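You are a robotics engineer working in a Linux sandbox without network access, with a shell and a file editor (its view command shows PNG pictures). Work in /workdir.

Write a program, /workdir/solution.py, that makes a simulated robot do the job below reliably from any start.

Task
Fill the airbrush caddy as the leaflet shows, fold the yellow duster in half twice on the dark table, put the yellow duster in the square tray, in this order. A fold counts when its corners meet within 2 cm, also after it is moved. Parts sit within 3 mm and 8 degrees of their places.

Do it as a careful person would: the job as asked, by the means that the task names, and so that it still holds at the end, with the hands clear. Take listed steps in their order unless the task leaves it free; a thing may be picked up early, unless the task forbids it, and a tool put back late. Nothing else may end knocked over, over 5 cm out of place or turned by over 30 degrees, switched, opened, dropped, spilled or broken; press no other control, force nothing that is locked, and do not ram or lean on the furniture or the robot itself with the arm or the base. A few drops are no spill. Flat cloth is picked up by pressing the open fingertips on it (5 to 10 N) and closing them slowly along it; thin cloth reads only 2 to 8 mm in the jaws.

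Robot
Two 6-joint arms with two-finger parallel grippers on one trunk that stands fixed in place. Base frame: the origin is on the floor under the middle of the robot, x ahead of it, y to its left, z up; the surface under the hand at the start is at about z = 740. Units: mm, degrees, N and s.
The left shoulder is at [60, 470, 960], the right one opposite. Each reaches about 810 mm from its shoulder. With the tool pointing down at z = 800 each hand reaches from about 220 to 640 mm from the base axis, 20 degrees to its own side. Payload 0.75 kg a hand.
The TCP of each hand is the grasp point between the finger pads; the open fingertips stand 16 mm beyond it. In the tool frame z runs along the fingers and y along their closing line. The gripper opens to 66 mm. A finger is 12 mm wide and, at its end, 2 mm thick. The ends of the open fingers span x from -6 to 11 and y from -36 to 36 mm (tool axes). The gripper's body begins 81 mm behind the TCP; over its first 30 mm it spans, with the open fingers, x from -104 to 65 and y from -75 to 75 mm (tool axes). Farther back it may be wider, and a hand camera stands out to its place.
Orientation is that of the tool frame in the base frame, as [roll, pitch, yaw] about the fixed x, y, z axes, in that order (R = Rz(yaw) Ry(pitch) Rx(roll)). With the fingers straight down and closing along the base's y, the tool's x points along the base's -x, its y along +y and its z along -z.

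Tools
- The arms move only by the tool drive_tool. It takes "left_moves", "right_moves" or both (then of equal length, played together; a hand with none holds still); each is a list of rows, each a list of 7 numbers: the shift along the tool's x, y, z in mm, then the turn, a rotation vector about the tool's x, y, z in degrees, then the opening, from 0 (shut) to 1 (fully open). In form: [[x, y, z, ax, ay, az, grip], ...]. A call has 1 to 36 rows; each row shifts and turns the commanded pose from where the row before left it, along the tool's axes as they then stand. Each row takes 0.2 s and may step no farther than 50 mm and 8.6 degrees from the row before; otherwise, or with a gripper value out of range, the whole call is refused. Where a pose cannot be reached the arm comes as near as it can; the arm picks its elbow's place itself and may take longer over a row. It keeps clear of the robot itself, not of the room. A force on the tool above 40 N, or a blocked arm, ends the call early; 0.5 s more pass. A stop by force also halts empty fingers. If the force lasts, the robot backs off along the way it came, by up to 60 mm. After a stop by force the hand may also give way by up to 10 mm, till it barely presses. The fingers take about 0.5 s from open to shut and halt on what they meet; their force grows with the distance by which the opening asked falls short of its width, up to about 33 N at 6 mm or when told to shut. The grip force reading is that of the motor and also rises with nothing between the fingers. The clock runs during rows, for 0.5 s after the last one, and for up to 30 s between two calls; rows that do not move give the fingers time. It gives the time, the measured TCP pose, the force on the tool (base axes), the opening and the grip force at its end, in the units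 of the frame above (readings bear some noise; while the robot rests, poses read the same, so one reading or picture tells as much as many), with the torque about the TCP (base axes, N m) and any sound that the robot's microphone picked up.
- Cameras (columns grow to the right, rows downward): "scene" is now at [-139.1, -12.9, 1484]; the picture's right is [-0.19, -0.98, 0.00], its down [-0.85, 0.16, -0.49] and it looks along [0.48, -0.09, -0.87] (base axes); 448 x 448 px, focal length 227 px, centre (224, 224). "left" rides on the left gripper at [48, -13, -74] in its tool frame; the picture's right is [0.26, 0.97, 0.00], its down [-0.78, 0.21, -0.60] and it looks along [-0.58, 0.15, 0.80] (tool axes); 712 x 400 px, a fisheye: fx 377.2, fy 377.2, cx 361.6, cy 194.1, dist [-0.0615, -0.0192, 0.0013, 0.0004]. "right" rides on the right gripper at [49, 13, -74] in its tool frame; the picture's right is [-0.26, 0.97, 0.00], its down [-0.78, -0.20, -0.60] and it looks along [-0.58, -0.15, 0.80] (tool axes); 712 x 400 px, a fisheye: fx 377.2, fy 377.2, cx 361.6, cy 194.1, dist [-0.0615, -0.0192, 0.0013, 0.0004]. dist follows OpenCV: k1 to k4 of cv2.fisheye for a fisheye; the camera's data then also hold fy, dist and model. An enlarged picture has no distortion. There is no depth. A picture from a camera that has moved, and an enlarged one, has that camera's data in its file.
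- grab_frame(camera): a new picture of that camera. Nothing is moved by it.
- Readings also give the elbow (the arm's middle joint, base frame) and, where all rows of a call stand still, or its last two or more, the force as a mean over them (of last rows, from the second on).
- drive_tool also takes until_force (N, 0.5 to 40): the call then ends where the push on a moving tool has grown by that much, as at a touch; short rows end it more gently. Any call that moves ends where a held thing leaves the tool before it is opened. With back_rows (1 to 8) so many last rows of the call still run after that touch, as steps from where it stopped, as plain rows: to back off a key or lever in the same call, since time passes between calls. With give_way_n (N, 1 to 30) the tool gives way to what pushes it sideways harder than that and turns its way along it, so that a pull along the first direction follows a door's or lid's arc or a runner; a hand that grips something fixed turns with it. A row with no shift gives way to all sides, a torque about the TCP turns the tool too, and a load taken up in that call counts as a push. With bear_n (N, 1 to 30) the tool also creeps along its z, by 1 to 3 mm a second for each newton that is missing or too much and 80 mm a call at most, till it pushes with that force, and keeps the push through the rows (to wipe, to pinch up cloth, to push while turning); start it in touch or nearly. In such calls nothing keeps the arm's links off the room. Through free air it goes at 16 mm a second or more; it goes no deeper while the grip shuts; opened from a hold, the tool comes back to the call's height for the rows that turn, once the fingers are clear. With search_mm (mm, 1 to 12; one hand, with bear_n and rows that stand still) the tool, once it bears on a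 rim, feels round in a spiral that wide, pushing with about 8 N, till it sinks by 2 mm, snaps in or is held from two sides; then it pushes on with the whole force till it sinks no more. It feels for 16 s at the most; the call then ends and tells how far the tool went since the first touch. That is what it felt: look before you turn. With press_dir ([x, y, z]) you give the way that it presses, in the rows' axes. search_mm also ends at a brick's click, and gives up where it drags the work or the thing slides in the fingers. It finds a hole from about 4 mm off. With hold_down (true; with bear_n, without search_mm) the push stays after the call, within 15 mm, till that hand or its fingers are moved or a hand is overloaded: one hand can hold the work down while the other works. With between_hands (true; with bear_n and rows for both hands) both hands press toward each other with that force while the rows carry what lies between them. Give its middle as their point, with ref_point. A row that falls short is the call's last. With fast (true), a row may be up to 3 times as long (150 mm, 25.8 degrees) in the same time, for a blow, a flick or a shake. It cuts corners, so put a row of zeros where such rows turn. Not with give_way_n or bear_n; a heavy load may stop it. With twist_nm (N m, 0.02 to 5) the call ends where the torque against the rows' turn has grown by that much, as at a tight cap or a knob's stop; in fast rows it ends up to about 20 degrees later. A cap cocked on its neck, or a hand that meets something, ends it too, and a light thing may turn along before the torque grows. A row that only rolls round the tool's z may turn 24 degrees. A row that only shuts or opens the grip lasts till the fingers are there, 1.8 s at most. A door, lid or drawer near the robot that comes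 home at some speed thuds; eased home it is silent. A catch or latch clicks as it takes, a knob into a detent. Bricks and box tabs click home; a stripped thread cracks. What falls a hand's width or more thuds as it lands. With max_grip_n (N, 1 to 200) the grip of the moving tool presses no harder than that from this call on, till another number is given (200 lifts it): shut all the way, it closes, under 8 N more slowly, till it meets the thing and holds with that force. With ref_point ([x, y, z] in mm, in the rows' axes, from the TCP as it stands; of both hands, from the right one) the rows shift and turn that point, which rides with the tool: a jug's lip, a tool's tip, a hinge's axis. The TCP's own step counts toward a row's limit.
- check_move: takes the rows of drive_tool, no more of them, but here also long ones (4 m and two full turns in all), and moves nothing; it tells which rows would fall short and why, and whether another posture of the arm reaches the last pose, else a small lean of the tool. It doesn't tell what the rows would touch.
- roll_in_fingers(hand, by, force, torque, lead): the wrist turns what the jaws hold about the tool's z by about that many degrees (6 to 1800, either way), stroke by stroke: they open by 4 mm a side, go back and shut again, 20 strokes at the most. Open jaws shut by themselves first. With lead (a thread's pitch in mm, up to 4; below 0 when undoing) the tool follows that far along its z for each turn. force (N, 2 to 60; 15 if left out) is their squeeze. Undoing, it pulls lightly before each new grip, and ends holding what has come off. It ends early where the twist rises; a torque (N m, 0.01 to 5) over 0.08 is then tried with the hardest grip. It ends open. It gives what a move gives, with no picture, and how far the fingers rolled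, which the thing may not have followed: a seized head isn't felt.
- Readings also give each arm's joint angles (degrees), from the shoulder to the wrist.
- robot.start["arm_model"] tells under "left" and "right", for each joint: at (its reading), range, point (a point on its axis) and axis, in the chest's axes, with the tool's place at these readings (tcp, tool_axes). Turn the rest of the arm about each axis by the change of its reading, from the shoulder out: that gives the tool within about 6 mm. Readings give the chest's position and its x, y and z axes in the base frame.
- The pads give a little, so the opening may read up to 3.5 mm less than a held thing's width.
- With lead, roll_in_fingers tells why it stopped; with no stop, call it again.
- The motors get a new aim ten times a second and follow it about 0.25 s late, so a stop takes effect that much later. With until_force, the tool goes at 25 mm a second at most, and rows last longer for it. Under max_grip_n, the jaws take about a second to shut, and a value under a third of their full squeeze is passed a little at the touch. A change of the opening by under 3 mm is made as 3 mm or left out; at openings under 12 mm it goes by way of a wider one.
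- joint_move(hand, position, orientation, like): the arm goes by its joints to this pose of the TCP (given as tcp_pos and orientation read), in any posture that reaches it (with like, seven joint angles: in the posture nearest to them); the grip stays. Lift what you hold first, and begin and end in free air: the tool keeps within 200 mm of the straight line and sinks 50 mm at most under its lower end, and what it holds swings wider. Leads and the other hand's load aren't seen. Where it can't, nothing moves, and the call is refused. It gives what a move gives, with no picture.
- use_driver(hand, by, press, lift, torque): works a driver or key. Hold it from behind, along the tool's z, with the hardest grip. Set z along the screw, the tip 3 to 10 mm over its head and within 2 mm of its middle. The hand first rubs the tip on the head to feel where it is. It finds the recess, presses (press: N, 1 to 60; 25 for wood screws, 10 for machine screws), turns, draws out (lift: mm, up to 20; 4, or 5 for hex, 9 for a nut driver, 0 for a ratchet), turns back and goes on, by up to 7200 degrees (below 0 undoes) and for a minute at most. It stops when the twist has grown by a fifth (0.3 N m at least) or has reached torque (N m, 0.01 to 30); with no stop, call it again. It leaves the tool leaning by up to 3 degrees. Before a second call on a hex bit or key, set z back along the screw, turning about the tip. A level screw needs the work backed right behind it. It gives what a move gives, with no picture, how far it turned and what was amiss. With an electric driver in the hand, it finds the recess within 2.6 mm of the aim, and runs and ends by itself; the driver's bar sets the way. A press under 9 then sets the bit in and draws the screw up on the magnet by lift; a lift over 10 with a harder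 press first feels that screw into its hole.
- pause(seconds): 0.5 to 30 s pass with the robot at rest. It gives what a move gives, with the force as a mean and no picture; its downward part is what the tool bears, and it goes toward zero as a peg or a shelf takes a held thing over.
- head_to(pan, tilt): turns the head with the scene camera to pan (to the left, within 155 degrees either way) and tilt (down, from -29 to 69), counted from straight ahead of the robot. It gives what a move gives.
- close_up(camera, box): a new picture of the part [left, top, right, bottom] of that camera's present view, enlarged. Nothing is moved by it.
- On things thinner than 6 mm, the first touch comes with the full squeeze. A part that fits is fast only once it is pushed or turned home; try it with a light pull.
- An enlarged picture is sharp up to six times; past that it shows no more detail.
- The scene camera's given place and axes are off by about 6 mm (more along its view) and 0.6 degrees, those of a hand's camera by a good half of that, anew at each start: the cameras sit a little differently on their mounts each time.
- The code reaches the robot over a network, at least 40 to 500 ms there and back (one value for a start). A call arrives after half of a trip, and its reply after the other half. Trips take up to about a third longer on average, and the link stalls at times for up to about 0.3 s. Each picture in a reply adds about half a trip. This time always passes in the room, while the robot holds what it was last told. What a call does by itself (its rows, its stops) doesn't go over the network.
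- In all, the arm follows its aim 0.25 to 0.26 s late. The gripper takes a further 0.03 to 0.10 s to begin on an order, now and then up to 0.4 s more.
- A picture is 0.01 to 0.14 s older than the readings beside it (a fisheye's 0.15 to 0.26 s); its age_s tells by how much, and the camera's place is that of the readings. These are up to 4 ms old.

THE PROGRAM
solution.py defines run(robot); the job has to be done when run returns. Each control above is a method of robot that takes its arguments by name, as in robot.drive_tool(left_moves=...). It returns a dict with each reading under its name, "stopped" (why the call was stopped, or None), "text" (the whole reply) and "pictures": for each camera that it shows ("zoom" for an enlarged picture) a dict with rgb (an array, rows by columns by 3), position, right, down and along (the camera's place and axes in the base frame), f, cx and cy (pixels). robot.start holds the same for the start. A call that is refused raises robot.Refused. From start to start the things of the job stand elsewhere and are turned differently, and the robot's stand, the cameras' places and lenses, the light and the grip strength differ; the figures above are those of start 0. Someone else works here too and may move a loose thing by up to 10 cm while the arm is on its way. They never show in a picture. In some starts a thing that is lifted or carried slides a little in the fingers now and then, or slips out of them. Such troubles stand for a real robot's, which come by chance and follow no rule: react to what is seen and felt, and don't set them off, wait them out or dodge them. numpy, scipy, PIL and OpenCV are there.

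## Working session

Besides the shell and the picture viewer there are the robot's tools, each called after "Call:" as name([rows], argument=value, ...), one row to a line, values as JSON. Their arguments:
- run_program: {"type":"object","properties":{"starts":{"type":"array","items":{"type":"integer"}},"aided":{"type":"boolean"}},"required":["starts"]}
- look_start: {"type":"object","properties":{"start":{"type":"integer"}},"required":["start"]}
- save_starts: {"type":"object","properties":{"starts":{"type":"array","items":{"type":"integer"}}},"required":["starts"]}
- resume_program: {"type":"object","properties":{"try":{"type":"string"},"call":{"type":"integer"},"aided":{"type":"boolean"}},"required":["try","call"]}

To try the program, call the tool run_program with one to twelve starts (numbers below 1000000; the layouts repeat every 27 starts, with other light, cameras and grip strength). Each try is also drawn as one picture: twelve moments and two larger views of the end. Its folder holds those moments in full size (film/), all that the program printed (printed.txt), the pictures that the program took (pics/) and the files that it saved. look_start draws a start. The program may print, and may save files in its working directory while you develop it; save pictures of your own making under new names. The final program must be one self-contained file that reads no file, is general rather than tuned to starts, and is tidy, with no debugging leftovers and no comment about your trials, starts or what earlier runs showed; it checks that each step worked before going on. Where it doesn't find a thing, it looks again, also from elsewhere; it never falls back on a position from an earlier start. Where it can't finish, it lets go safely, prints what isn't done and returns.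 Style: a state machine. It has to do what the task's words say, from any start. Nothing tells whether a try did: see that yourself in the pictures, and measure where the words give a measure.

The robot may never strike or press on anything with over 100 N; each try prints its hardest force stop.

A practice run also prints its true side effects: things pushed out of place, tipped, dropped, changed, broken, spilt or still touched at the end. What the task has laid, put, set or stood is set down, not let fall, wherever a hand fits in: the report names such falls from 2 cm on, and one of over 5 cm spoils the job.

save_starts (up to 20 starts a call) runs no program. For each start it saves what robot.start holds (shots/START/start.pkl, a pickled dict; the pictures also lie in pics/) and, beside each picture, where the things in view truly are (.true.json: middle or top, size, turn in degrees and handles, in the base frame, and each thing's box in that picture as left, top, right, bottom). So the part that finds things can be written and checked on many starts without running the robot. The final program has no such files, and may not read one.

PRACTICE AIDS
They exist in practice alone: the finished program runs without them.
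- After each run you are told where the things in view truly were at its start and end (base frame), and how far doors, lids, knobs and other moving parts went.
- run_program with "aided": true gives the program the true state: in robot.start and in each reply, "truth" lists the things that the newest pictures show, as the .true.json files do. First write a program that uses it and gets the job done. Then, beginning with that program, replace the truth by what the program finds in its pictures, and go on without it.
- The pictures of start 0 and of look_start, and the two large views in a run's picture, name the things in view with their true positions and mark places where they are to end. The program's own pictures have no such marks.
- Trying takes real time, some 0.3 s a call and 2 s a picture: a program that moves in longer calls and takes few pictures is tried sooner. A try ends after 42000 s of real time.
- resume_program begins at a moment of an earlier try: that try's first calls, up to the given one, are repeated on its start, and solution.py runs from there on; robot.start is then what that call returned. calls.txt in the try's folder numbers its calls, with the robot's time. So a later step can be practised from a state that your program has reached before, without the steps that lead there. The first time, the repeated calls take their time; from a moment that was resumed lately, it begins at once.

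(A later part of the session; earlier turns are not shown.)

```bash
cd /workdir && cat src/40_arm.py src/50_plan.py
```

```text
# -------------------------------------------------------------------- arms

class Trouble(Exception):
    """A step did not work as planned."""


class Link:
    """The robot's controls and its newest readings."""

    def __init__(self, robot):
        self.robot, self.readings = robot, robot.start

    def call(self, control, **arguments):
        try:
            reply = getattr(self.robot, control)(**arguments)
        except self.robot.Refused as refusal:
            raise Trouble(f'{control} was refused: {refusal}') from refusal
        if 'left_tcp_pos' in reply:
            self.readings = reply
        return reply


def hinge(axis, degrees):
    """Rotations about one base axis, for any array of angles."""
    cross = np.cross(np.eye(3), axis)
    radians = np.asarray(degrees)[..., None, None] * RAD
    return np.eye(3) + np.sin(radians) * cross + (1 - np.cos(radians)) * cross @ cross


class Chain:
    """An arm's kinematics as its motors read them. Works on stacks of poses and of joint angles."""
    UPPER_ARM, FOREARM, HAND = np.array([59.55, 0, 300]), 300.0, 199.74

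    def __init__(self, side):
        self.side, self.shoulder = side, np.array([60, 470 * side, 960.0])

    def forward(self, q):
        q = np.moveaxis(q, -1, 0)
        upper = hinge(Z, -self.side * q[0]) @ hinge(Y, q[1])
        fore = upper @ hinge(Y, q[2])
        tool = fore @ hinge(Z, -self.side * q[3]) @ hinge(Y, q[4]) @ hinge(Z, -self.side * q[5])
        T = np.tile(np.eye(4), q.shape[1:] + (1, 1))
        T[..., :3, :3] = tool
        T[..., :3, 3] = self.shoulder + upper @ self.UPPER_ARM + fore[..., 2] * self.FOREARM + tool[..., 2] * self.HAND
        return T

    def joints(self, T):
        """Joint angles with the elbow up; the elbow is straight where the pose is out of reach."""
        x, y, z = np.moveaxis(T[..., :3, 3] - T[..., :3, 2] * self.HAND - self.shoulder, -1, 0)
        upper, crook = norm(self.UPPER_ARM), np.arctan2(self.UPPER_ARM[0], self.UPPER_ARM[2])
        cosine = (x * x + y * y + z * z - upper ** 2 - self.FOREARM ** 2) / (2 * upper * self.FOREARM)
        bend = np.arccos(np.clip(cosine, -1, 1))
        lift = np.arctan2(np.hypot(x, y), z) - np.arctan2(self.FOREARM * np.sin(bend), upper + self.FOREARM * np.cos(bend))
        swivel = np.arctan2(y, x)
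        wrist = hinge(Y, -(lift + bend) / RAD) @ hinge(Z, -swivel / RAD) @ T[..., :3, :3]
        return np.stack([-self.side * swivel, lift - crook, bend + crook,
                         -self.side * np.arctan2(wrist[..., 1, 2], wrist[..., 0, 2]),
                         np.arccos(np.clip(wrist[..., 2, 2], -1, 1)),
                         -self.side * np.arctan2(wrist[..., 2, 1], -wrist[..., 2, 0])], -1) / RAD


class Calibration:
    """A Kalman filter for how the true hand and its camera lie off the readings."""
    OFFSET, SAG, BASE, MOUNT, LOCAL = slice(0, 6), slice(6, 12), slice(12, 18), slice(18, 24), slice(24, 30)
    LOCAL_DOUBT = spread(1.5, 0.3)

    def __init__(self, chain, mount):
        self.chain, self.mount, self.state = chain, mount, np.zeros(30)
        self.doubt = block_diag(np.eye(6) * 2.0 ** 2, np.eye(6) * 0.6 ** 2, spread([7, 7, 3], [0.25, 0.25, 0.7]),
                                spread([2.2, 2.2, 5.5], 0.35, mount[:3, :3]), self.LOCAL_DOUBT)

    def bend(self, q, state):
        """What the true joint angles have over the read ones: offsets, and sag under the arm's weight."""
        _, upper, elbow, roll, pitch, _ = np.moveaxis(q * RAD, -1, 0)
        fore = upper + elbow
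        loads = [0 * fore, 0.6 * (np.sin(upper + 0.2) + np.sin(fore)), np.sin(fore),
                 np.sin(fore) * np.sin(roll) * np.sin(pitch),
                 np.cos(fore) * np.sin(pitch) + np.sin(fore) * np.cos(roll) * np.cos(pitch), 0 * fore]
        return state[self.OFFSET] + state[self.SAG] * np.stack(loads, -1)

    def base(self, state):
        shoulder = pose(position=self.chain.shoulder)
        return twisted(shoulder, state[self.BASE]) @ inverse(shoulder)

    def tool(self, q, state=None):
        state = self.state if state is None else state
        return twisted(self.base(state) @ self.chain.forward(q + self.bend(q, state)), state[self.LOCAL])

    def joints(self, T):
        true = self.chain.joints(inverse(self.base(self.state)) @ twisted(T, -self.state[self.LOCAL]))
        return true - self.bend(true - self.bend(true, self.state), self.state)

    def camera(self, q, state=None):
        state = self.state if state is None else state
        return self.tool(q, state) @ twisted(self.mount, state[self.MOUNT])

    def sensitivity(self, apparent):
        """How the state changes `apparent(state)`, a pose."""
        now = apparent(self.state)
        return np.array([twist_between(now, apparent(self.state + 0.01 * e)) / 0.01 for e in np.eye(30)]).T

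    def learn(self, H, doubt, twist, information):
        """Take in that a thing, expected with covariance `doubt`, was seen off by `twist`."""
        weight = np.linalg.inv(doubt)
        gain = self.doubt @ H.T @ weight
        self.state = self.state - gain @ twist
        self.doubt = self.doubt - gain @ (doubt - np.linalg.inv(weight + information)) @ gain.T

    def wander(self, travel):
        """The error that the joint model leaves changes as the arm moves."""
        keep = np.ones(30)
        keep[self.LOCAL] = np.exp(-travel / 400 - 0.002)
        self.state, self.doubt = self.state * keep, self.doubt * np.outer(keep, keep)
        self.doubt[self.LOCAL, self.LOCAL] += self.LOCAL_DOUBT * (1 - keep[-1] ** 2)


def eased(count):
    t = np.arange(1, count + 1) / count
    return t * t * (3 - 2 * t)


def row_count(A, B, pace):
    """How many rows an eased move takes at a share of the top speed."""
    twist = twist_between(A, B)
    return int(np.ceil(1 + 1.5 * max(norm(twist[:3]) / 45, norm(twist[3:]) / 8) / pace))


def straight(A, B, pace=0.6, count=None):
    twist = twist_between(A, B)
    return np.array([twisted(A, twist * t) for t in eased(count or row_count(A, B, pace))])


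class Arm:
    """One arm. Poses are true tool poses in the world; routes are lists of read joint angles."""
    LOWEST = np.array([-150, -90, 19, -160, 8, -172])
    HIGHEST = np.array([150, 68.5, 165, 160, 122, 172])
    WIDEST, LEAST_STEP = 66.0, 0.025

    def __init__(self, link, name):
        self.link, self.name, self.side = link, name, 1 if name == 'left' else -1
        self.chain = Chain(self.side)
        self.lens = link.robot.start['pictures'][name]
        self.calibration = Calibration(self.chain, inverse(self.read_pose()) @ camera_pose(self.lens))
        self.calibrated, self.last_look = False, self.q
        # Friction: what each joint reads over its command after moving down (row 0) or up (row 1).
        self.lag = np.array([[0.3, 1.8, 1.1, 0.25, 0.15, 0.35], [-0.3, 0.2, 0.1, -0.25, -0.15, -0.35]])
        self.aim, self.aim_known = self.chain.forward(self.q - self.lag.mean(0)), False
        self.grip, self.held, self.parked = 1.0, None, False
        self.tones = np.float32([5.25, -0.04, 0])

    def read(self, key):
        return self.link.readings[f'{self.name}_{key}']

    def read_pose(self):
        return pose(Rotation.from_euler('xyz', self.read('orientation'), degrees=True).as_matrix(), self.read('tcp_pos'))

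    @property
    def q(self):
        coarse = np.delete(np.array(self.read('joint angles'), float), 2)
        fine = self.chain.joints(self.read_pose())
        return fine if abs(fine - coarse).max() < 2 else coarse

    @property
    def T(self):
        return self.calibration.tool(self.q)

    def uncertainty(self, T):
        """The standard deviation of the tool's place at a pose, in mm."""
        q = self.calibration.joints(T)
        H = self.calibration.sensitivity(lambda state: self.calibration.tool(q, state))[:3]
        return np.sqrt(np.linalg.eigvalsh(H @ self.calibration.doubt @ H.T)[-1])

    @property
    def opening(self):
        return self.read('opening')

    def margin(self, q):
        """Degrees to the nearest limit of each joint."""
        return np.minimum(q - self.LOWEST, self.HIGHEST - q)

    def route(self, poses):
        q = self.calibration.joints(poses)
        if self.margin(q).min() < -1.4 or abs(np.diff(np.vstack([self.q, q]), axis=0)).max() > 60:
            raise Trouble('a pose is out of reach')
        return q

    def aims(self, route):
        """Commanded poses that lead the joints along a route in spite of their friction."""
        lag, before, out = self.q - self.chain.joints(self.aim), self.q, []
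        for q in route:
            moving = abs(q - before) > self.LEAST_STEP
            lag = np.where(moving, self.lag[(q > before) * 1, np.arange(6)], lag)
            before = np.where(moving, q, before)
            out.append(self.chain.forward(before - lag))
        return out

    def learn_lag(self, before, route):
        """Update the friction estimate from where a free move ended."""
        lag = self.q - self.chain.joints(self.aim)
        steps = np.diff(np.vstack([before, route]), axis=0)
        for joint, asked in enumerate(steps.T):
            tail = np.cumsum(asked[::-1])
            if abs(tail).max() > self.LEAST_STEP:
                up = int(tail[np.argmax(abs(tail) > self.LEAST_STEP)] > 0)
                change = lag[joint] - self.lag[up, joint]
                self.lag[up, joint] += 0.6 * change
                self.lag[1 - up, joint] += 0.3 * change * (len(route) > 8)
        middle, half = self.lag.mean(0), np.maximum((self.lag[0] - self.lag[1]) / 2, 0.02)
        self.lag = middle + np.outer((1, -1), half)

    def follow(self, route, opening=None, free=True, **options):
        return drive({self: route}, opening, free, **options)

    def move(self, T, opening=None, pace=0.6, free=True, **options):
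        """Go straight to a pose."""
        return self.follow(self.route(straight(self.T, T, pace)), opening, free, **options)

    def miss(self, T, point):
        """How far a point of the tool is from where the pose T would put it."""
        return carry(T, point) - carry(self.T, point)

    def settle(self, T, point=(0, 0, 10), within=0.6, tries=3):
        """Correct the pose until a point of the tool is in its place; the wrist, which sticks, is left alone."""
        if norm(twist_between(self.T, T)[3:]) > 1.5:
            self.move(T, pace=0.3)
        for _ in range(tries):
            q, miss = self.q, self.miss(T, point)
            if norm(miss * (1, 1, 0.5)) < within:
                break
            now = carry(self.T, point)
            J = np.array([carry(self.calibration.tool(q + step), point) - now for step in np.eye(6)[:3]]).T
            step = np.r_[np.linalg.solve(J.T @ J + 0.3 * np.eye(3), J.T @ miss), 0, 0, 0]
            self.follow(q + step * np.array([[0.5], [1]]))

    def jump(self, q):
        """Go by joint_move, which also tells the commanded pose anew."""
        aim = self.chain.forward(q - self.lag.mean(0))
        reply = self.link.call('joint_move', hand=self.name, position=aim[:3, 3].tolist(),
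                               orientation=Rotation.from_matrix(aim[:3, :3]).as_euler('xyz', degrees=True).tolist(),
                               like=np.insert(q, 2, 0).tolist())
        self.aim, self.aim_known = aim, not reply['stopped']

    def bear(self, force, direction=-Z, rows=3, **options):
        """Stand still and push along a direction with a force."""
        return self.follow([self.q] * rows, free=False, expect_stop=True, bear_n=force,
                           press_dir=(direction @ self.T[:3, :3]).tolist(), **options)

    def check_hold(self, width):
        if self.opening < width - 6:
            name, self.held = self.held.name, None
            raise Trouble(f'the {name} has slipped from the fingers')

    def set_opening(self, opening, **options):
        self.follow([self.q], opening, False, **options)

    def look(self, points):
        """An enlarged picture of the hand camera that holds the points."""
        self.calibration.wander(abs(self.q - self.last_look) @ (8, 8, 6, 4, 4, 2))
        self.last_look = self.q
        T, lens = self.calibration.camera(self.q), self.lens
        local = carry(inverse(T), points)
        off_axis = np.minimum(np.arctan2(norm(local[:, :2]), local[:, 2]), 1.0)
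        radius = off_axis * (1 + np.polyval([*lens['dist'][::-1], 0], off_axis ** 2))
        uv = unit(local[:, :2]) * radius[:, None] * lens['f'] + (lens['cx'], lens['cy'])
        size = np.array(lens['rgb'].shape[1::-1])
        half = np.minimum(np.clip(np.ptp(uv, axis=0).max() / 2 + 6, 65, 260), size / 2)
        centre = np.clip((uv.min(0) + uv.max(0)) / 2, half, size - half)
        box = np.r_[centre - half, centre + half].astype(int).tolist()
        picture = self.link.call('close_up', camera=self.name, box=box)['pictures']['zoom']
        view = View(picture['rgb'], picture['f'], (picture['cx'], picture['cy']), T,
                    Thing('fingers', Fingers(self.opening), self.T))
        balance(view, self.tones)
        return view

    def observe(self, view, thing, others=(), least=0.5):
        """Find a thing near its expected pose, and learn about the arm from it. Gives the thing as seen, or None."""
        calibration, q = self.calibration, self.q
        seen_from_camera = inverse(view.T) @ thing.T
        H = calibration.sensitivity(lambda state: calibration.camera(q, state) @ seen_from_camera)
        doubt = H @ calibration.doubt @ H.T + thing.doubt
        found = search(thing, view, doubt, others)
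        if found.found < least or found.count < 20:
            return None
        if surprise(thing.T, found.T, doubt) < 45:
            calibration.learn(H, doubt, twist_between(thing.T, found.T), found.information / 4)
        correction = calibration.camera(q) @ inverse(view.T)
        view.T, view.hand = calibration.camera(q), view.hand.at(self.T)
        seen = thing.at(correction @ found.T)
        seen.doubt = np.linalg.inv(np.linalg.inv(thing.doubt) + found.information / 20) + spread(0.7, 0.7)
        return seen

    def find_fingertips(self):
        """Learn where the hand camera sits from the fingertips in its picture."""
        calibration, tips = self.calibration, Thing('fingertips', Fingertips(self.opening), np.eye(4))
        view = self.look(carry(self.T, [(x, y, 16) for x in (-25, 20) for y in (-55, 55)]))
        view.T, view.hand = twisted(calibration.mount, calibration.state[calibration.MOUNT]), None
        H = calibration.sensitivity(lambda state: twisted(calibration.mount, state[calibration.MOUNT]) @ inverse(view.T))
        doubt = H @ calibration.doubt @ H.T + spread(0.15, 0.2)
        found = search(tips, view, doubt)
        if found.found > 0.6:
            calibration.learn(H, doubt, twist_between(tips.T, found.T), found.information / 4)
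        return found.found > 0.6


def drive(routes, opening=None, free=True, expect_stop=False, **options):
    """Play routes of equal length for one or both arms. `opening` is one width or one for each row."""
< truncated lines 309-361 >
...     Thing('robot', Block((-500, -2000, 0), (160, 2000, 840)), np.eye(4))]

    def place(self, name):
        """The pose of a part when it is in the caddy."""
        if name == 'airbrush':
            return self.caddy.T @ Caddy.GROOVE
        return self.caddy.T @ pose(position=(*KIT[name][2], Caddy.FLOOR))

    def error(self, part):
        """Distance and angle of a part from its place."""
        goal = self.place(part.name)
        turned = norm(twist_between(goal, part.T)[3:]) if part.name == 'airbrush' else angle(part.T[:3, 2], goal[:3, 2])
        return norm(part.middle - part.at(goal).middle), turned

    def reachable(self, points):
        """Whether points are over the open table tops."""
        x, y, _ = np.moveaxis(carry(inverse(self.caddy.T), points), -1, 0)
        return (x > -300) & (x < np.where(y > -165, 170, 25))

    def others(self, name=None):
        return [part for part in self.parts.values() if part.name != name]

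    def clearance(self, poses, cloud, skip=None, off_walls=0):
        """Least distance of a cloud in the tool frame from everything, for each pose.
        The fingertips may come three times as near to what things stand on."""
        points = (cloud @ np.swapaxes(poses[:, :3, :3], 1, 2) + poses[:, None, :3, 3]).reshape(-1, 3)
        gap = np.full(len(points), 40.0)
        low = np.flatnonzero(points[:, 2] < TABLE_Z + 130)
        for thing in self.floors:
            gap[low] = np.minimum(gap[low], thing.distance(points[low]))
        gap *= np.tile(np.where(abs(cloud[:, 2] - Fingers.TIP + 4) < 7, 3, 1), len(poses))
        for thing in self.others(skip):
            near = low[((points[low] - thing.middle) ** 2).sum(1) < (thing.shape.reach + 30) ** 2]
            gap[near] = np.minimum(gap[near], thing.distance(points[near]))
        for thing in self.walls:
            gap[thing.distance(points) < off_walls] = -1
        return gap.reshape(len(poses), -1).min(1)

    def has_room(self, part):
        """Whether a part would lie flat at its pose, with room round it."""
        points = carry(part.T, part.shape.surface(8)[0])
        on_board = self.board.distance(points * (1, 1, 0) + Z * (BOARD_Z - 5)) < 0
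        return on_board.all() == on_board.any() and all(other.distance(points).min() > 14 for other in self.others(part.name) + [self.caddy])

    def free_spots(self, skip):
        """Roomy places on the board, or failing that on the duster, to put a part down for a new grip."""
        grid = np.stack(np.meshgrid(np.arange(-140, 0, 20), np.arange(-120, 121, 20), 0), -1).reshape(-1, 3)
        spots = [(point, 0) for point in carry(self.board.T, grid)]
        if self.duster is not None:
            middle = self.duster.middle
            spots += [(middle + (x, y, 0), 3) for x in range(-90, 91, 30) for y in range(-90, 91, 30)]
        points = np.array([point for point, _ in spots])
        room = np.min([thing.distance(points + 15 * Z) for thing in self.others(skip) + [self.caddy]], 0)
        chosen = []
        for index in np.argsort([extra * 30 - min(gap, 70) for gap, (_, extra) in zip(room, spots)]):
            if room[index] > 32 and all(norm(points[index] - other) > 75 for other, _ in chosen):
                chosen.append(spots[index])
        return chosen


PLAY = 8.0      # how much wider than a part the fingers open
PAD = np.array([3.5, 0, Fingers.TIP - 3.7])     # the point of the pads that a part's axis runs through
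OVER_GROOVE = 3.7       # the fingertips are on the caddy before the airbrush is at the bottom of its groove


def hand_cloud(arm, opening):
    return np.vstack([Fingers(opening).points(), hand_points(arm.side)])


class Holds:
    """The ways to hold a part, or only a given one: tool poses in its frame, widths and costs."""

    def __init__(self, shape, only=None):
        self.spins = np.array([pose(turn(Z * spin)) for spin in range(0, 1 if shape is AIRBRUSH else 360, 10)])
        if only:
            self.T, self.width, self.cost = only[0][None], np.array([only[1]]), np.zeros(1)
            return
        if shape is AIRBRUSH:
            leans, rolls = range(40, 141, 10), range(0, 360, 10)
            grips = [(BARREL_AXIS, 6.3, height, extra) for height, extra in ((-11, 0), (2, 0.3), (-28, 1.5), (36, 2))]
            grips.append((VALVE_AXIS, 5.5, 18, 2.5))
            options = [(grip, roll, side * lean) for grip in grips[:4] for roll in rolls for lean in leans for side in (1, -1)]
            options += [(grips[4], roll, lean) for roll in (0, 180) for lean in range(-180, 180, 10)]
        else:
            shoulder = shape.z[shape.r > shape.radius - 0.3].max()
            grips = [(np.eye(4), shape.radius, shoulder - below, extra) for below, extra in ((8, 0), (4, 0.5), (14, 0.3))]
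            if shape.height > shoulder + 15:
                grips.append((np.eye(4), 8.2, shoulder + 10, 3))
            leans = (0, 8, 16, 24, 32, 38, 43, 47, 51, 55, 60, 67, 78, 90)
            options = [(grip, 0, lean) for grip in grips for lean in sorted({*leans, *np.negative(leans)})]
        T = np.array([axis @ pose(pointing(roll, lean), Z * height) @ pose(position=-PAD)
                      for (axis, _, height, _), roll, lean in options])
        width, cost = np.array([(2 * grip[1], grip[3]) for grip, _, _ in options]).T
        clouds = {w: np.vstack([Fingers(w + PLAY).points(), hand_points(1), hand_points(-1)]) for w in set(width)}
        free = np.array([shape.distance(carry(tool, clouds[w])).min() > 2 for tool, w in zip(T, width)])
        self.T, self.width, self.cost = T[free], width[free], cost[free]


def posture_cost(arm, poses):
    """How awkward tool poses are for the arm; infinite where it can't take them."""
    q = arm.calibration.joints(poses)
    margin = arm.margin(q)
    cost = (np.maximum(1 - margin / (20, 6, 10, 40, 14, 14), 0) ** 2).sum(-1) * 3
    cost += (q[..., 3] / 110) ** 2 + (q[..., 5] / 170) ** 2
    return np.where(margin.min(-1) > 0, cost, np.inf)


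def best_tools(world, arm, part, holds, wanted, needs_view):
    """For each wanted hold of a part at its pose: the least cost and the tool pose that has it."""
    poses = part.T @ holds.spins[:, None] @ holds.T[None]
    lean = np.arccos(np.clip(-poses[..., 2, 2], -1, 1)) / RAD
    camera_dip = -np.arcsin(np.clip(poses[..., 2, 0], -1, 1)) / RAD
    askew = np.arcsin(np.clip(abs(poses[..., 2, 1]), 0, 1)) / RAD
    cost = (lean / 40) ** 2 + (askew / 8) ** 2 + needs_view * np.minimum(np.maximum(camera_dip - 12, 0) / 8, 3) ** 2
    cost[(lean > 62) | (askew > 40) | ~wanted] = np.inf
    open_ = np.isfinite(cost)
    cost[open_] += posture_cost(arm, poses[open_]) + 0.3 * posture_cost(arm, shifted(poses[open_], Z * 85))
    for width in set(holds.width):
        open_ = np.isfinite(cost) & (holds.width == width)
        if open_.any():
            gap = world.clearance(poses[open_], hand_cloud(arm, width + PLAY), part.name, 10)
            cost[open_] += np.where(gap > 2.5, np.maximum(10 - gap, 0) ** 2 / 8, np.inf)
    best, columns = cost.argmin(0), np.arange(len(holds.T))
    return cost[best, columns], poses[best, columns]


class Move:
    """One arm takes a part with one hold from where it is to a goal."""

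    def __init__(self, cost, arm, part, width, pick, goal, place, final):
        self.cost, self.arm, self.part, self.width = cost, arm, part, width
        self.pick, self.goal, self.place, self.final = pick, goal, place, final


class Planner:
    """Chooses the next move for a part: into its place, or to a spot from where that is easier."""
    DETOUR = 7.0

    def __init__(self, world, arms):
        self.world, self.arms, self.holds = world, arms, {}
        self.random = np.random.default_rng(0)

    def resting_poses(self, part, spot):
        """Poses in which a part may rest at a spot, each with the poses to let go at and their costs."""
        if part.shape is AIRBRUSH:
            flat = [pose(turn(Z * heading), spot + Z * BARREL.radius) for heading in range(30, 390, 30)]
            flat = [T for T in flat if self.world.has_room(part.at(T))]
            # Let go with its valve up, the airbrush rolls over by itself.
            return [(T, [(shifted(T, Z * roll / 12) @ pose(turn(X * roll)), roll / 25) for roll in (0, 25, 50, 68)])
                    for T in flat]
        return [(pose(position=spot), [(pose(position=spot), 0)])]

    def next_move(self, part, failures):
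        world = self.world
        if part.name not in self.holds:
            self.holds[part.name] = Holds(part.shape)
        holds = self.holds[part.name]
        every = np.ones(len(holds.T), bool)
        hold_cost = holds.cost + self.random.uniform(0, 1.5 * failures, len(holds.T))
        goal = shifted(world.place(part.name), Z * OVER_GROOVE * (part.shape is AIRBRUSH))
        picks = {arm: best_tools(world, arm, part, holds, every, True) for arm in self.arms}
        places = {arm: best_tools(world, arm, part.at(goal), holds, every, True) for arm in self.arms}

        def cheapest(arm, target, placing, extra, final):
            total = picks[arm][0] + placing[0] + hold_cost + extra + (arm is not self.arms[0])
            k = total.argmin()
            return Move(total[k], arm, part, holds.width[k], picks[arm][1][k], target, placing[1][k], final)

        best = min((cheapest(arm, goal, places[arm], 0, True) for arm in self.arms), key=lambda move: move.cost)
        floor = self.DETOUR + min(cost.min() for cost, _ in picks.values()) + min(cost.min() for cost, _ in places.values())
        for spot, spot_cost in world.free_spots(part.name):
            for rest, releases in self.resting_poses(part, spot):
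                if floor + spot_cost + 1.5 > best.cost:
                    continue
                onward = min((best_tools(world, arm, part.at(rest), holds, np.isfinite(places[arm][0]), True)[0]
                              + places[arm][0] + holds.cost).min() for arm in self.arms)
                for arm, (release, extra) in itertools.product(self.arms, releases):
                    extra += self.DETOUR + spot_cost + onward
                    placing = best_tools(world, arm, part.at(release), holds, picks[arm][0] + extra < best.cost, False)
                    best = min(best, cheapest(arm, release, placing, extra, False), key=lambda move: move.cost)
        if not np.isfinite(best.cost):
            raise Trouble(f'no way to take the {part.name}')
        return best

    def aside(self, arm):
        """A move that puts down, at a free spot, what the arm already holds."""
        held, moves = arm.held, []
        hold = Holds(held.shape, (inverse(held.T), arm.opening + 1))
        for spot, spot_cost in self.world.free_spots(held.name):
            for _, releases in self.resting_poses(held, spot):
                for release, extra in releases:
                    (cost,), (tool,) = best_tools(self.world, arm, held.at(release), hold, np.ones(1, bool), False)
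                    moves.append(Move(cost + spot_cost + extra, arm, held, hold.width[0], None, release, tool, False))
        best = min(moves, key=lambda move: move.cost, default=None)
        if best is None or not np.isfinite(best.cost):
            raise Trouble(f'no place to put the {held.name} down')
        return best


def raised(T, height):
    return shifted(T, Z * np.maximum(height - T[..., 2, 3], 0)[..., None])


def travel_route(world, arm, goal, opening, margin=12):
    """Up, across and down to a pose, as low as there is room for the hand and its load."""
    cloud = hand_cloud(arm, max(arm.opening, opening))
    if arm.held:
        cloud = np.vstack([cloud, carry(arm.held.T, arm.held.shape.surface(9)[0])])
    start, calibration = arm.T, arm.calibration
    heights = np.arange(min(start[2, 3], goal[2, 3]), 1150, 15)
    for height, pull in sorted(itertools.product(heights, (0, 60, 130)), key=lambda way: way[0] + 0.7 * way[1]):
        a, b = raised(start, height), raised(goal, height)
        qa, qb = calibration.joints(a), calibration.joints(b)
        if min(arm.margin(qa).min(), arm.margin(qb).min()) < -1.4:
            continue
        count = max(row_count(a, b, 0.9), int(abs(qb - qa).max() / 5.5) + 2, pull // 10)

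        def across(share):
            poses = raised(calibration.tool(qa + (qb - qa) * share[:, None]), height)
            homeward = unit((arm.chain.shoulder - poses[:, :3, 3]) * (1, 1, 0))
            return shifted(poses, homeward * pull * np.sin(np.pi * share)[:, None])

        fine = across(np.linspace(0, 1, 3 * count))
        if arm.margin(calibration.joints(fine)).min() > -1.4 and world.clearance(fine, cloud).min() > margin:
            up = straight(start, a, 0.45) if a[2, 3] > start[2, 3] + 0.5 else fine[:0]
            down = straight(b, goal) if b[2, 3] > goal[2, 3] + 0.5 else fine[:0]
            return arm.route(np.concatenate([up, across(eased(count)), down])), len(up)
    raise Trouble('no free way for the hand')


def travel(world, arm, goal, opening=None, margin=12):
    """Go to a pose over everything; the fingers take their new opening on the way across."""
    now = arm.grip * arm.WIDEST
    opening = now if opening is None else opening
    route, rising = travel_route(world, arm, goal, opening, margin)
    if not arm.aim_known:
        if rising:
            arm.follow(route[:rising], free=False)
        arm.jump(route[rising - 1] if rising else arm.q)
        route, rising = route[rising:], 0
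    arm.follow(route, np.where(np.arange(len(route)) < rising, now, opening))


def clear_above(world, arm, T, cloud, skip=None, least=25):
    """The lowest pose straight above T where a cloud has room."""
    poses = shifted(np.tile(T, (14, 1, 1)), np.outer(least + 8 * np.arange(14), Z))
    return poses[np.argmax(np.r_[world.clearance(poses, cloud, skip)[:-1] > 14, True])]


def viewpoint(world, arm, target, distance, heading, lean=0, room=50):
    """A tool pose from which the hand camera sees a target, as near to the wished one as the arm allows."""
    options = np.array(list(itertools.product(range(-180, 180, 15), range(-50, 51, 10), (1, 1.25, 1.6, 2.1))))
    poses = np.tile(np.eye(4), (len(options), 1, 1))
    poses[:, :3, :3] = hinge(Z, options[:, 0]) @ hinge(-Y, options[:, 1]) @ pointing(0)
    sight = unit((-0.36, 0.12 * arm.side, 0.93)) * distance * options[:, 2:] + arm.calibration.mount[:3, 3]
    poses[:, :3, 3] = target - (poses[:, :3, :3] @ sight[..., None])[..., 0]
    cost = (posture_cost(arm, poses) + (wrap(options[:, 0] - heading) / 30) ** 2 + ((options[:, 1] - lean) / 20) ** 2
            + 6 * (options[:, 2] - 1))
    cost[poses[:, 2, 3] < TABLE_Z + 95 + room] = np.inf
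    order = np.argsort(cost)[:min(300, np.isfinite(cost).sum())]
    if len(order):
        order = order[world.clearance(poses[order], hand_cloud(arm, arm.WIDEST)) > min(room, 35)]
    if not len(order):
        raise Trouble('no pose to look from')
    return poses[order[0]]
```

```bash
cd /workdir && cat src/60_parts.py src/80_job.py dev/hooks.py dev/build.py
```

```text
# ------------------------------------------------------- handling the parts

def frame_round(thing, margin):
    """Points round a thing, to frame a picture."""
    points = carry(thing.T, thing.shape.surface(12)[0])
    return np.concatenate([points + step * margin for step in (X, -X, Y, -Y)])


def frame_at(point, half):
    return point + half * np.array([X + Y, X - Y, Y - X, -X - Y])


def park(world, arm):
    """Take a hand out to its side, where it hides nothing."""
    if not arm.parked:
        goal = pose(pointing(0), (330, 540 * arm.side, 1050))
        if world is None:
            arm.jump(arm.chain.joints(goal))
        else:
            travel(world, arm, goal, arm.WIDEST)
        arm.parked = True


def withdraw(world, arm):
    """Lift an empty hand straight up from wherever it was left."""
    if arm.T[2, 3] < BOARD_Z + 110:
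        way = straight(arm.T, raised(arm.T, BOARD_Z + 110), 0.3)
        reachable = np.cumprod(arm.margin(arm.calibration.joints(way)).min(1) > -1.4) > 0
        if reachable.any():
            arm.follow(arm.route(way[reachable]), free=False)


def hover(world, arm, target, distance, turned=0, lean=0):
    """Bring the hand camera over a target, at a distance that is safe for what is known of the arm."""
    heading = bearing(target - arm.chain.shoulder) + turned
    unsure = arm.uncertainty(viewpoint(world, arm, target, distance, heading, lean, 20))
    goal = viewpoint(world, arm, target, distance, heading, lean, min(10 + 3 * unsure, 80))
    travel(world, arm, goal, arm.WIDEST, min(12 + 2 * unsure, 35))


def calibrate(world, arm):
    """Learn how the hand truly lies from views of the caddy and of the fingertips."""
    target = carry(world.caddy.T, (10, 0, Caddy.TOP))
    frame = carry(world.caddy.T, list(itertools.product((-150, 110), (-150, 150), (15,))))
    views, fingertips = 0, False
    for turned, lean in ((0, 10), (50, 10), (-155, -25), (-40, 20), (20, 0), (0, 25)):
        hover(world, arm, target, 250, turned, lean)
        fingertips = fingertips or arm.find_fingertips()
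        view = arm.look(frame)
        if arm.observe(view, world.caddy, world.others()) is not None:
            views, reference = views + 1, board_tones(view, world)
            arm.tones = arm.tones if reference is None else reference
        note('calibrate', arm.name, views, fingertips, arm.tones, arm.calibration.state[:6])  # dev
        if views >= 3 and fingertips:
            break
    if not views:
        raise Trouble(f'the {arm.name} hand does not see the caddy')
    arm.calibrated = True


def calibrate_over_duster(world, arm, views):
    """Extend what is known of the arm to its postures over the duster."""
    for turned, lean in ((0, 0), (-50 * arm.side, 15), (40 * arm.side, -10))[:views]:
        hover(world, arm, world.duster.middle, 260, turned, lean)
        arm.observe(arm.look(world.duster.corners), world.duster.landmark(), world.others())


def examine(world, arm, name):
    """Find out from close by how a part lies."""
    part = world.parts[name]
    for turned in (0, -70 * arm.side, 50 * arm.side):
        hover(world, arm, part.middle, 130 + part.shape.reach, turned)
        view = arm.look(frame_at(part.middle, part.shape.reach + 22))
        seen = Finder(view, world).find([name]).get(name)
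        if seen is not None and norm(seen.middle - part.middle) < 40:
            seen.plain, world.parts[name] = True, seen
            return
    raise Trouble(f'the {name} is not where it was seen')


def matching_tool(tool, held, goal):
    """The tool pose nearest to `tool` that puts a held part at a goal pose."""
    if held.shape is AIRBRUSH:
        return goal @ inverse(held.T)
    rotation = swing(tool[:3, :3] @ held.T[:3, 2], goal[:3, 2]) @ tool[:3, :3]
    return pose(rotation, goal[:3, 3] - rotation @ held.T[:3, 3])


class Handler:
    """Carries out one move of a part."""
    SQUEEZE = 20
    DEPTH = Caddy.TOP - Caddy.FLOOR

    def __init__(self, world, move):
        self.world, self.move, self.arm, self.name = world, move, move.arm, move.part.name
        self.opening = move.width + PLAY

    def run(self):
        self.take()
        self.put()

    def put(self):
        self.bring()
        if self.move.final and self.name in KIT:
            self.seat()
        else:
            self.set_down()
        self.release()

    def sight(self, margin):
        """Look at the part where it is expected, and note where it is."""
        arm, world, expected = self.arm, self.world, self.world.parts[self.name]
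        view, others = arm.look(frame_round(expected, margin)), world.others(self.name) + [world.caddy]
        seen = arm.observe(view, expected, others)
        note('  merit', seen and merit_of(view, seen, others), seen and np.array(seen.why), view.balance)  # dev
        if seen is None or view.edge_match(seen, others) < 0.25:
            raise Trouble(f'the {self.name} is not where it was expected')
        world.parts[self.name] = seen
        return seen

    def take(self):
        arm, world, part = self.arm, self.world, self.move.part
        held = part.at(inverse(self.move.pick) @ part.T)
        unsure = arm.uncertainty(self.move.pick)
        tool, wide = self.move.pick, min(self.opening + 24, arm.WIDEST)
        travel(world, arm, clear_above(world, arm, tool, hand_cloud(arm, wide), least=38 + 3 * unsure), wide)
        tool = matching_tool(tool, held, self.sight(10 + 2 * unsure).T)
        arm.move(shifted(tool, Z * 24), self.opening)
        arm.settle(shifted(tool, Z * 24), within=1.5)
        part = self.sight(8)
        tool = matching_tool(tool, held, part.T)
        arm.move(shifted(tool, Z), pace=0.3)
        arm.settle(tool, PAD, within=0.9)
        note('at grasp', unsure, arm.miss(tool, PAD))  # dev
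        if norm(arm.miss(tool, PAD)) > 4:
            raise Trouble(f'the fingers do not get round the {self.name}')
        held = part.at(inverse(arm.T) @ part.T)
        arm.follow([arm.q] * 5, 0, False, max_grip_n=self.SQUEEZE)
        note('closed', arm.opening, self.move.width, arm.read('grasp_force'))  # dev
        if abs(arm.opening + 1 - self.move.width) > 3.5:
            arm.set_opening(self.opening)
            raise Trouble(f'the fingers did not close on the {self.name}')
        arm.held = held.at(shifted(held.T, -Y * held.middle[1])) if held.shape is not AIRBRUSH else held
        del world.parts[self.name]

    def inspect(self, doubt):
        """Measure, in one picture, the caddy and how the part sits in the fingers."""
        arm, world = self.arm, self.world
        arm.check_hold(self.move.width)
        load = arm.held.at(arm.T @ arm.held.T)
        frame = frame_round(load, 6)
        if self.move.final:
            frame = np.vstack([frame, self.move.goal[:3, 3] + [(x, y, 12) for x in (-42, 42) for y in (-55, 55)]])
        view = arm.look(frame)
        if self.move.final and arm.observe(view, world.caddy, world.others() + [load], least=0.4) is None:
            raise Trouble('the caddy is not where it was')
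        load = arm.held.at(arm.T @ arm.held.T)
        pad = lever(load.T[:3, 3] - carry(arm.T, PAD))
        doubt = pad @ spread(np.multiply((1, 0.4, 1), doubt), np.multiply((0.6, 2.5, 0.6), doubt), arm.T[:3, :3]) @ pad.T
        found = search(load, view, doubt, world.others() + [world.caddy])
        note('in hand', twist_between(arm.held.T, inverse(arm.T) @ found.T), round(found.found, 2), arm.opening)  # dev
        if found.found < 0.35:
            raise Trouble(f'the {self.name} is not seen in the fingers')
        arm.held = load.at(inverse(arm.T) @ found.T)

    def tool_at(self, height):
        """The tool pose that holds the part this high over its goal."""
        return shifted(matching_tool(self.move.place, self.arm.held, self.move.goal), Z * height)

    def height(self):
        return (self.arm.T @ self.arm.held.T)[2, 3] - self.move.goal[2, 3]

    def bring(self):
        arm, world = self.arm, self.world
        cloud = np.vstack([hand_cloud(arm, self.move.width), carry(arm.held.T, arm.held.shape.surface(9)[0])])
        travel(world, arm, clear_above(world, arm, self.tool_at(0), cloud))
        self.inspect(2)

    def seat(self):
        """Line the part up over its hole and lower it to the bottom."""
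        arm, depth = self.arm, self.DEPTH
        for attempt in range(4):
            arm.move(self.tool_at(depth + 6), pace=0.4)
            self.inspect(0.7)
            foot = arm.held.T[:3, 3]
            arm.move(self.tool_at(depth + 3), pace=0.3)
            arm.settle(self.tool_at(depth + 2.5), foot)
            note('over hole', arm.miss(self.tool_at(depth + 2.5), foot))  # dev
            arm.move(self.tool_at(depth - 6), pace=0.1, free=False)
            note('entered', self.height(), arm.miss(self.tool_at(0), foot), arm.read('wrist_force'))  # dev
            if self.height() > depth - 3 and attempt:
                arm.bear(6, search_mm=4)
                note('searched', self.height(), arm.miss(self.tool_at(0), foot), arm.link.readings['text'][:400])  # dev
            if 1 < self.height() < depth - 3:
                arm.move(self.tool_at(-2), pace=0.15, free=False)
                note('bottom', self.height(), arm.miss(self.tool_at(0), foot), arm.read('wrist_force'))  # dev
            if self.height() < 3:
                return
        raise Trouble(f'the {self.name} does not go into its place')

    def set_down(self):
        """Lower the part until it stands."""
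        arm = self.arm
        arm.move(self.tool_at(7), pace=0.4)
        self.inspect(0.7)
        arm.move(self.tool_at(3), pace=0.3)
        arm.settle(self.tool_at(2.5), arm.held.T[:3, 3], 0.6 if self.move.final else 1.5)
        arm.move(self.tool_at(-0.5), pace=0.1, free=False)
        note('set down', self.height(), arm.miss(self.tool_at(0), PAD))  # dev

    def release(self):
        """Open the fingers, draw back and see how the part has come to rest."""
        arm, world = self.arm, self.world
        arm.check_hold(self.move.width)
        expected = Thing(self.name, arm.held.shape, world.place(self.name) if self.move.final else self.move.goal)
        arm.follow([arm.q] * 3, np.linspace(self.move.width, self.opening, 3), False)
        arm.held, world.parts[self.name] = None, expected
        arm.move(clear_above(world, arm, arm.T, hand_cloud(arm, self.opening), least=30), pace=0.25)
        if self.move.final or self.name in KIT:
            self.sight(14)
        else:
            expected.plain = False


# ----------------------------------------------------------------- the job

class Job:
    """The state machine. Each state is a method that gives the next state."""
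    PARTS = ['airbrush', *KIT]
    WORK_AREA = [np.array([500, y, BOARD_Z]) for y in (130, -250, 480)]

    def __init__(self, robot):
        self.link = Link(robot)
        self.head, self.arms = Head(self.link), [Arm(self.link, name) for name in ('left', 'right')]
        self.world = self.planner = self.view = None
        self.placed, self.failures, self.undone = [], Counter(), []

    def run(self, state):
        while state is not None:
            save_job(self, state.__name__)  # dev
            try:
                state = state()
            except Trouble as trouble:
                note('TROUBLE', state.__name__, trouble)  # dev
                state = self.after(trouble, state)
        if self.undone:
            print('Not done:', '; '.join(self.undone))

    @property
    def waiting(self):
        """The parts that still have to go in, in the leaflet's order."""
        return [name for name in self.PARTS if name not in self.placed and self.failures[name] < 7]

    def after(self, trouble, state):
        """Count a failure and choose the state that recovers from it."""
        if state == self.fill and self.waiting:
            self.failures[self.waiting[0]] += 1
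            return self.free_hands
        self.failures[state.__name__] += 1
        if self.failures[state.__name__] < 4:
            return self.free_hands
        self.undone.append(str(trouble))
        return None

    def alone(self, arm):
        """Get one arm ready to work, with the other out of its way."""
        for other in self.arms:
            if other is not arm:
                park(self.world, other)
        if not arm.calibrated:
            calibrate(self.world, arm)
            if arm.side < 0 and self.world.duster is not None:
                calibrate_over_duster(self.world, arm, 2)
        return arm

    def look_over(self, target):
        """A view of the scene camera with both hands out of it."""
        for arm in self.arms:
            park(self.world, arm)
        view = self.head.survey(target)
        balance(view, self.head.tones)
        return view

    def locate_caddy(self):
        for target in self.WORK_AREA:
            view = self.look_over(target)
            try:
                if self.world is not None and self.head.confirms(view, self.world):
                    return view
                caddy = self.head.level(view, find_caddy(view))
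            except Trouble:
                continue
            if self.world is None:
                self.world = World(caddy)
                self.planner = Planner(self.world, self.arms)
            self.world.set_caddy(caddy)
            for name in self.placed:
                self.world.parts[name] = self.world.parts[name].at(self.world.place(name))
            reference = board_tones(view, self.world)
            self.head.tones = view.balance = self.head.tones if reference is None else reference
            return view
        raise Trouble('the caddy is not found')

    def survey(self):
        """Find the caddy, the duster and every part that is not yet in its place."""
        view = self.locate_caddy()
        world = self.world
        try:
            world.duster = Cloth(view)
        except Trouble:
            world.duster = None
        loose = [name for name in self.PARTS if name not in self.placed]
        world.parts = {name: world.parts[name] for name in self.placed}
        for name in loose:
            part = Thing(name, shape_of(name), world.place(name))
            if self.failures[name] and merit_of(view, part, world.others() + [world.caddy]) > 0.85:
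                world.parts[name] = part
        world.parts.update(Finder(view, world).find([name for name in loose if name not in world.parts]))
        return self.fill if all(name in world.parts for name in self.waiting) else self.seek

    def seek(self):
        """Look for missing parts to both sides, then from above with a hand camera."""
        world = self.world
        spots = carry(world.caddy.T, [(x, y, 0) for y in (0, 190, -190, -380) for x in (-190, -20)])
        for index, target in enumerate(self.WORK_AREA[1:] + list(spots)):
            missing = [name for name in self.waiting if name not in world.parts]
            if not missing:
                break
            if index < 2:
                view = self.look_over(target)
            else:
                arm = self.alone(self.arms[int(target[1] < -100)])
                hover(world, arm, target, 300)
                view = arm.look(frame_at(target, 130))
            world.parts.update(Finder(view, world).find(missing))
        return self.fill

    def fill(self):
        """Take the next part one move nearer to its place."""
        if not self.waiting:
            return self.finish
        name, world = self.waiting[0], self.world
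        if name not in world.parts:
            raise Trouble(f'the {name} is not found')
        if not world.parts[name].plain:
            examine(world, self.alone(self.arms[int(world.parts[name].middle[1] < -120)]), name)
        move = self.planner.next_move(world.parts[name], self.failures[name])
        note('PLAN', name, move.arm.name, move.final, move.cost, move.width, move.pick[:3, 2], move.goal[:3, 3], move.arm.calibration.joints(move.pick), move.arm.calibration.joints(move.place))  # dev
        self.alone(move.arm)
        Handler(world, move).run()
        self.failures[name] += 0.5
        off, turned = world.error(world.parts[name])
        note('RESULT', name, round(off, 1), round(turned, 1))  # dev
        if off < 2.7 and turned < 6:
            world.parts[name] = world.parts[name].at(world.place(name))
            self.placed.append(name)
        return self.fill

    def free_hands(self):
        """Put down what a hand still holds and draw it back."""
        for arm in self.arms:
            if arm.held is not None and arm.opening > 5:
                Handler(self.world, self.planner.aside(arm)).put()
            arm.held = None
            if not arm.parked and self.world is not None:
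                withdraw(self.world, arm)
        return self.survey

    def finish(self):
        for arm in self.arms:
            park(self.world, arm)
        self.undone += [f'the {name} is not in the caddy' for name in self.PARTS if name not in self.placed]
        return None


def run(robot):
    job = Job(robot)
    job.run(job.survey)


# ======================================================== dev hooks
import pickle, time, os
np.set_printoptions(linewidth=200, suppress=True, precision=2)
_LOG = []
_state = {'n': 0, 'calls': 0, 'pics': 0, 't': 0}
def note(*a):
    with open('notes.txt', 'a') as f:
        print(f"[{_state['calls']} {_state['t']:.0f}s]", *[np.round(x, 2) if isinstance(x, (np.ndarray, float, list)) else x for x in a], file=f)
def _overlay(view, thing, T, others, tag):
    im = (255 * (view.rgb[:, :, ::-1] / 255) ** .75).astype('u1').copy()
    for TT, col in ((thing.T, (255, 255, 0)), (T, (255, 0, 255))):
        p, _ = view.outline(thing.at(TT), others)
        for u, v in view.project(carry(TT, p))[::1 if TT is T else 3] - .5: cv2.circle(im, (int(u * 16), int(v * 16)), 18, col, -1, cv2.LINE_AA, 4)
    _state['n'] += 1; os.makedirs('ov', exist_ok=True); name = f"{_state['calls']:03d}_{_state['n']:03d}"
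    cv2.putText(im, name + ' ' + tag, (5, 22), 0, .7, (0, 255, 0), 2); cv2.imwrite(f'ov/{name}.jpg', im)
_search = search
def search(thing, view, doubt, others=()):
    f = _search(thing, view, doubt, others)
    note('  search', thing.name, twist_between(thing.T, f.T), round(f.found, 2), f.count)
    _overlay(view, thing, f.T, others, f'{thing.name} {f.found:.2f}')
    return f
_call = Link.call
def _logged(self, control, **k):
    r = _call(self, control, **k); _state['calls'] += 1; _state['t'] = r.get('time_s', _state['t'])
    if r.get('stopped'): note('STOPPED', r['stopped'])
    if control == 'drive_tool' and ('reach' in r['text'] or 'short' in r['text'] or 'heard' in r['text'] or 'sound' in r['text']): note('TEXT', r['text'][:300].replace('\n', ' '))
    with open('calls.pkl', 'ab') as f: pickle.dump((control, k, dict(r)), f)
    return r
Link.call = _logged
def truth_things(reply):
    t = reply.get('truth') or []
    return {x['name']: x for x in (t['things'] if isinstance(t, dict) else t)}

_find = Finder.find
def _find_logged(self, names):
    t0 = time.process_time(); found = _find(self, names); v = self.view
    _state['n'] += 1; name = f"{_state['calls']:03d}_{_state['n']:03d}"; os.makedirs('ov', exist_ok=True)
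    pickle.dump(dict(rgb=v.rgb, f=v.f, centre=v.centre, T=v.T, balance=v.balance, hand=v.hand and (v.hand.shape.half * 2 - 1, v.hand.T), caddy=self.world.caddy.T,
                     parts={n: p.T for n, p in self.world.parts.items()}, names=names), open(f'ov/{name}.pkl', 'wb'))
    im = (255 * (v.rgb[:, :, ::-1] / 255) ** .75).astype('u1').copy()
    for t in found.values():
        for u, w in v.project(carry(t.T, v.outline(t)[0])) - .5: cv2.circle(im, (int(u * 16), int(w * 16)), 14, (255, 0, 255), -1, cv2.LINE_AA, 4)
        rival = max([m for m, o in self.all if o.name == t.name and (norm(o.middle - t.middle) > 8 or angle(o.T[:3, 2], t.T[:3, 2]) > 30)] + [0])
        if len(names) < 3 or not t.plain or t.merit < .9 or rival > t.merit - .1:
            note('  found', t.name, t.middle, t.T[:3, 2], round(t.merit, 2), np.array(t.why), 'rival', round(rival, 2))
    cv2.putText(im, name + ' find', (5, 22), 0, .7, (0, 255, 0), 2); cv2.imwrite(f'ov/{name}.jpg', im)
    note('FIND', len(found), 'of', len(names), [n for n in names if n not in found], round(time.process_time() - t0), 's')
    return found
Finder.find = _find_logged
def _freeze(o):
    for k in ('AIRBRUSH', 'CADDY', 'BOARD'):
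        if o is globals()[k]: return ('@', k)
    for k in KIT:
        if o is KIT[k][0]: return ('@kit', k)
    if isinstance(o, (Link, Planner)): return ('@' + type(o).__name__,)
    if globals().get(type(o).__name__) is type(o) and hasattr(o, '__dict__') and not isinstance(o, dict): return ('@obj', type(o).__name__, _freeze(o.__dict__))
    if type(o) is dict: return {k: _freeze(v) for k, v in o.items()}
    if type(o) is list: return [_freeze(v) for v in o]
    return o
def _thaw(o, link):
    if type(o) is tuple and o and isinstance(o[0], str) and o[0][0] == '@':
        if o[0] == '@': return globals()[o[1]]
        if o[0] == '@kit': return KIT[o[1]][0]
        if o[0] == '@Link': return link
        if o[0] == '@Planner': return None
        x = object.__new__(globals()[o[1]]); x.__dict__.update(_thaw(o[2], link)); return x
    if type(o) is dict: return {k: _thaw(v, link) for k, v in o.items()}
    if type(o) is list: return [_thaw(v, link) for v in o]
    return o
def save_job(job, tag):
    os.makedirs('jobs', exist_ok=True); pickle.dump((_freeze(job), dict(_state)), open(f"jobs/{_state['calls']}.pkl", 'wb')); note('STATE', tag)
def load_job(robot, path):
    frozen, state = pickle.load(open(path, 'rb')); link = Link(robot); job = _thaw(frozen, link); _state.update(state)
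    job.planner = Planner(job.world, job.arms); return job
import glob,sys,re
src=''.join(open(f).read() for f in sorted(glob.glob('/workdir/src/*.py')))
if len(sys.argv)>1:
    src+=open('/workdir/dev/hooks.py').read()+''.join(open(f'/workdir/dev/drv/{a}.py').read() for a in sys.argv[1:])
else:
    src=''.join(l for l in src.splitlines(True) if not l.rstrip().endswith('# dev'))
compile(src,'solution.py','exec'); open('/workdir/solution.py','w').write(src); print(len(src.splitlines()),'lines')
```

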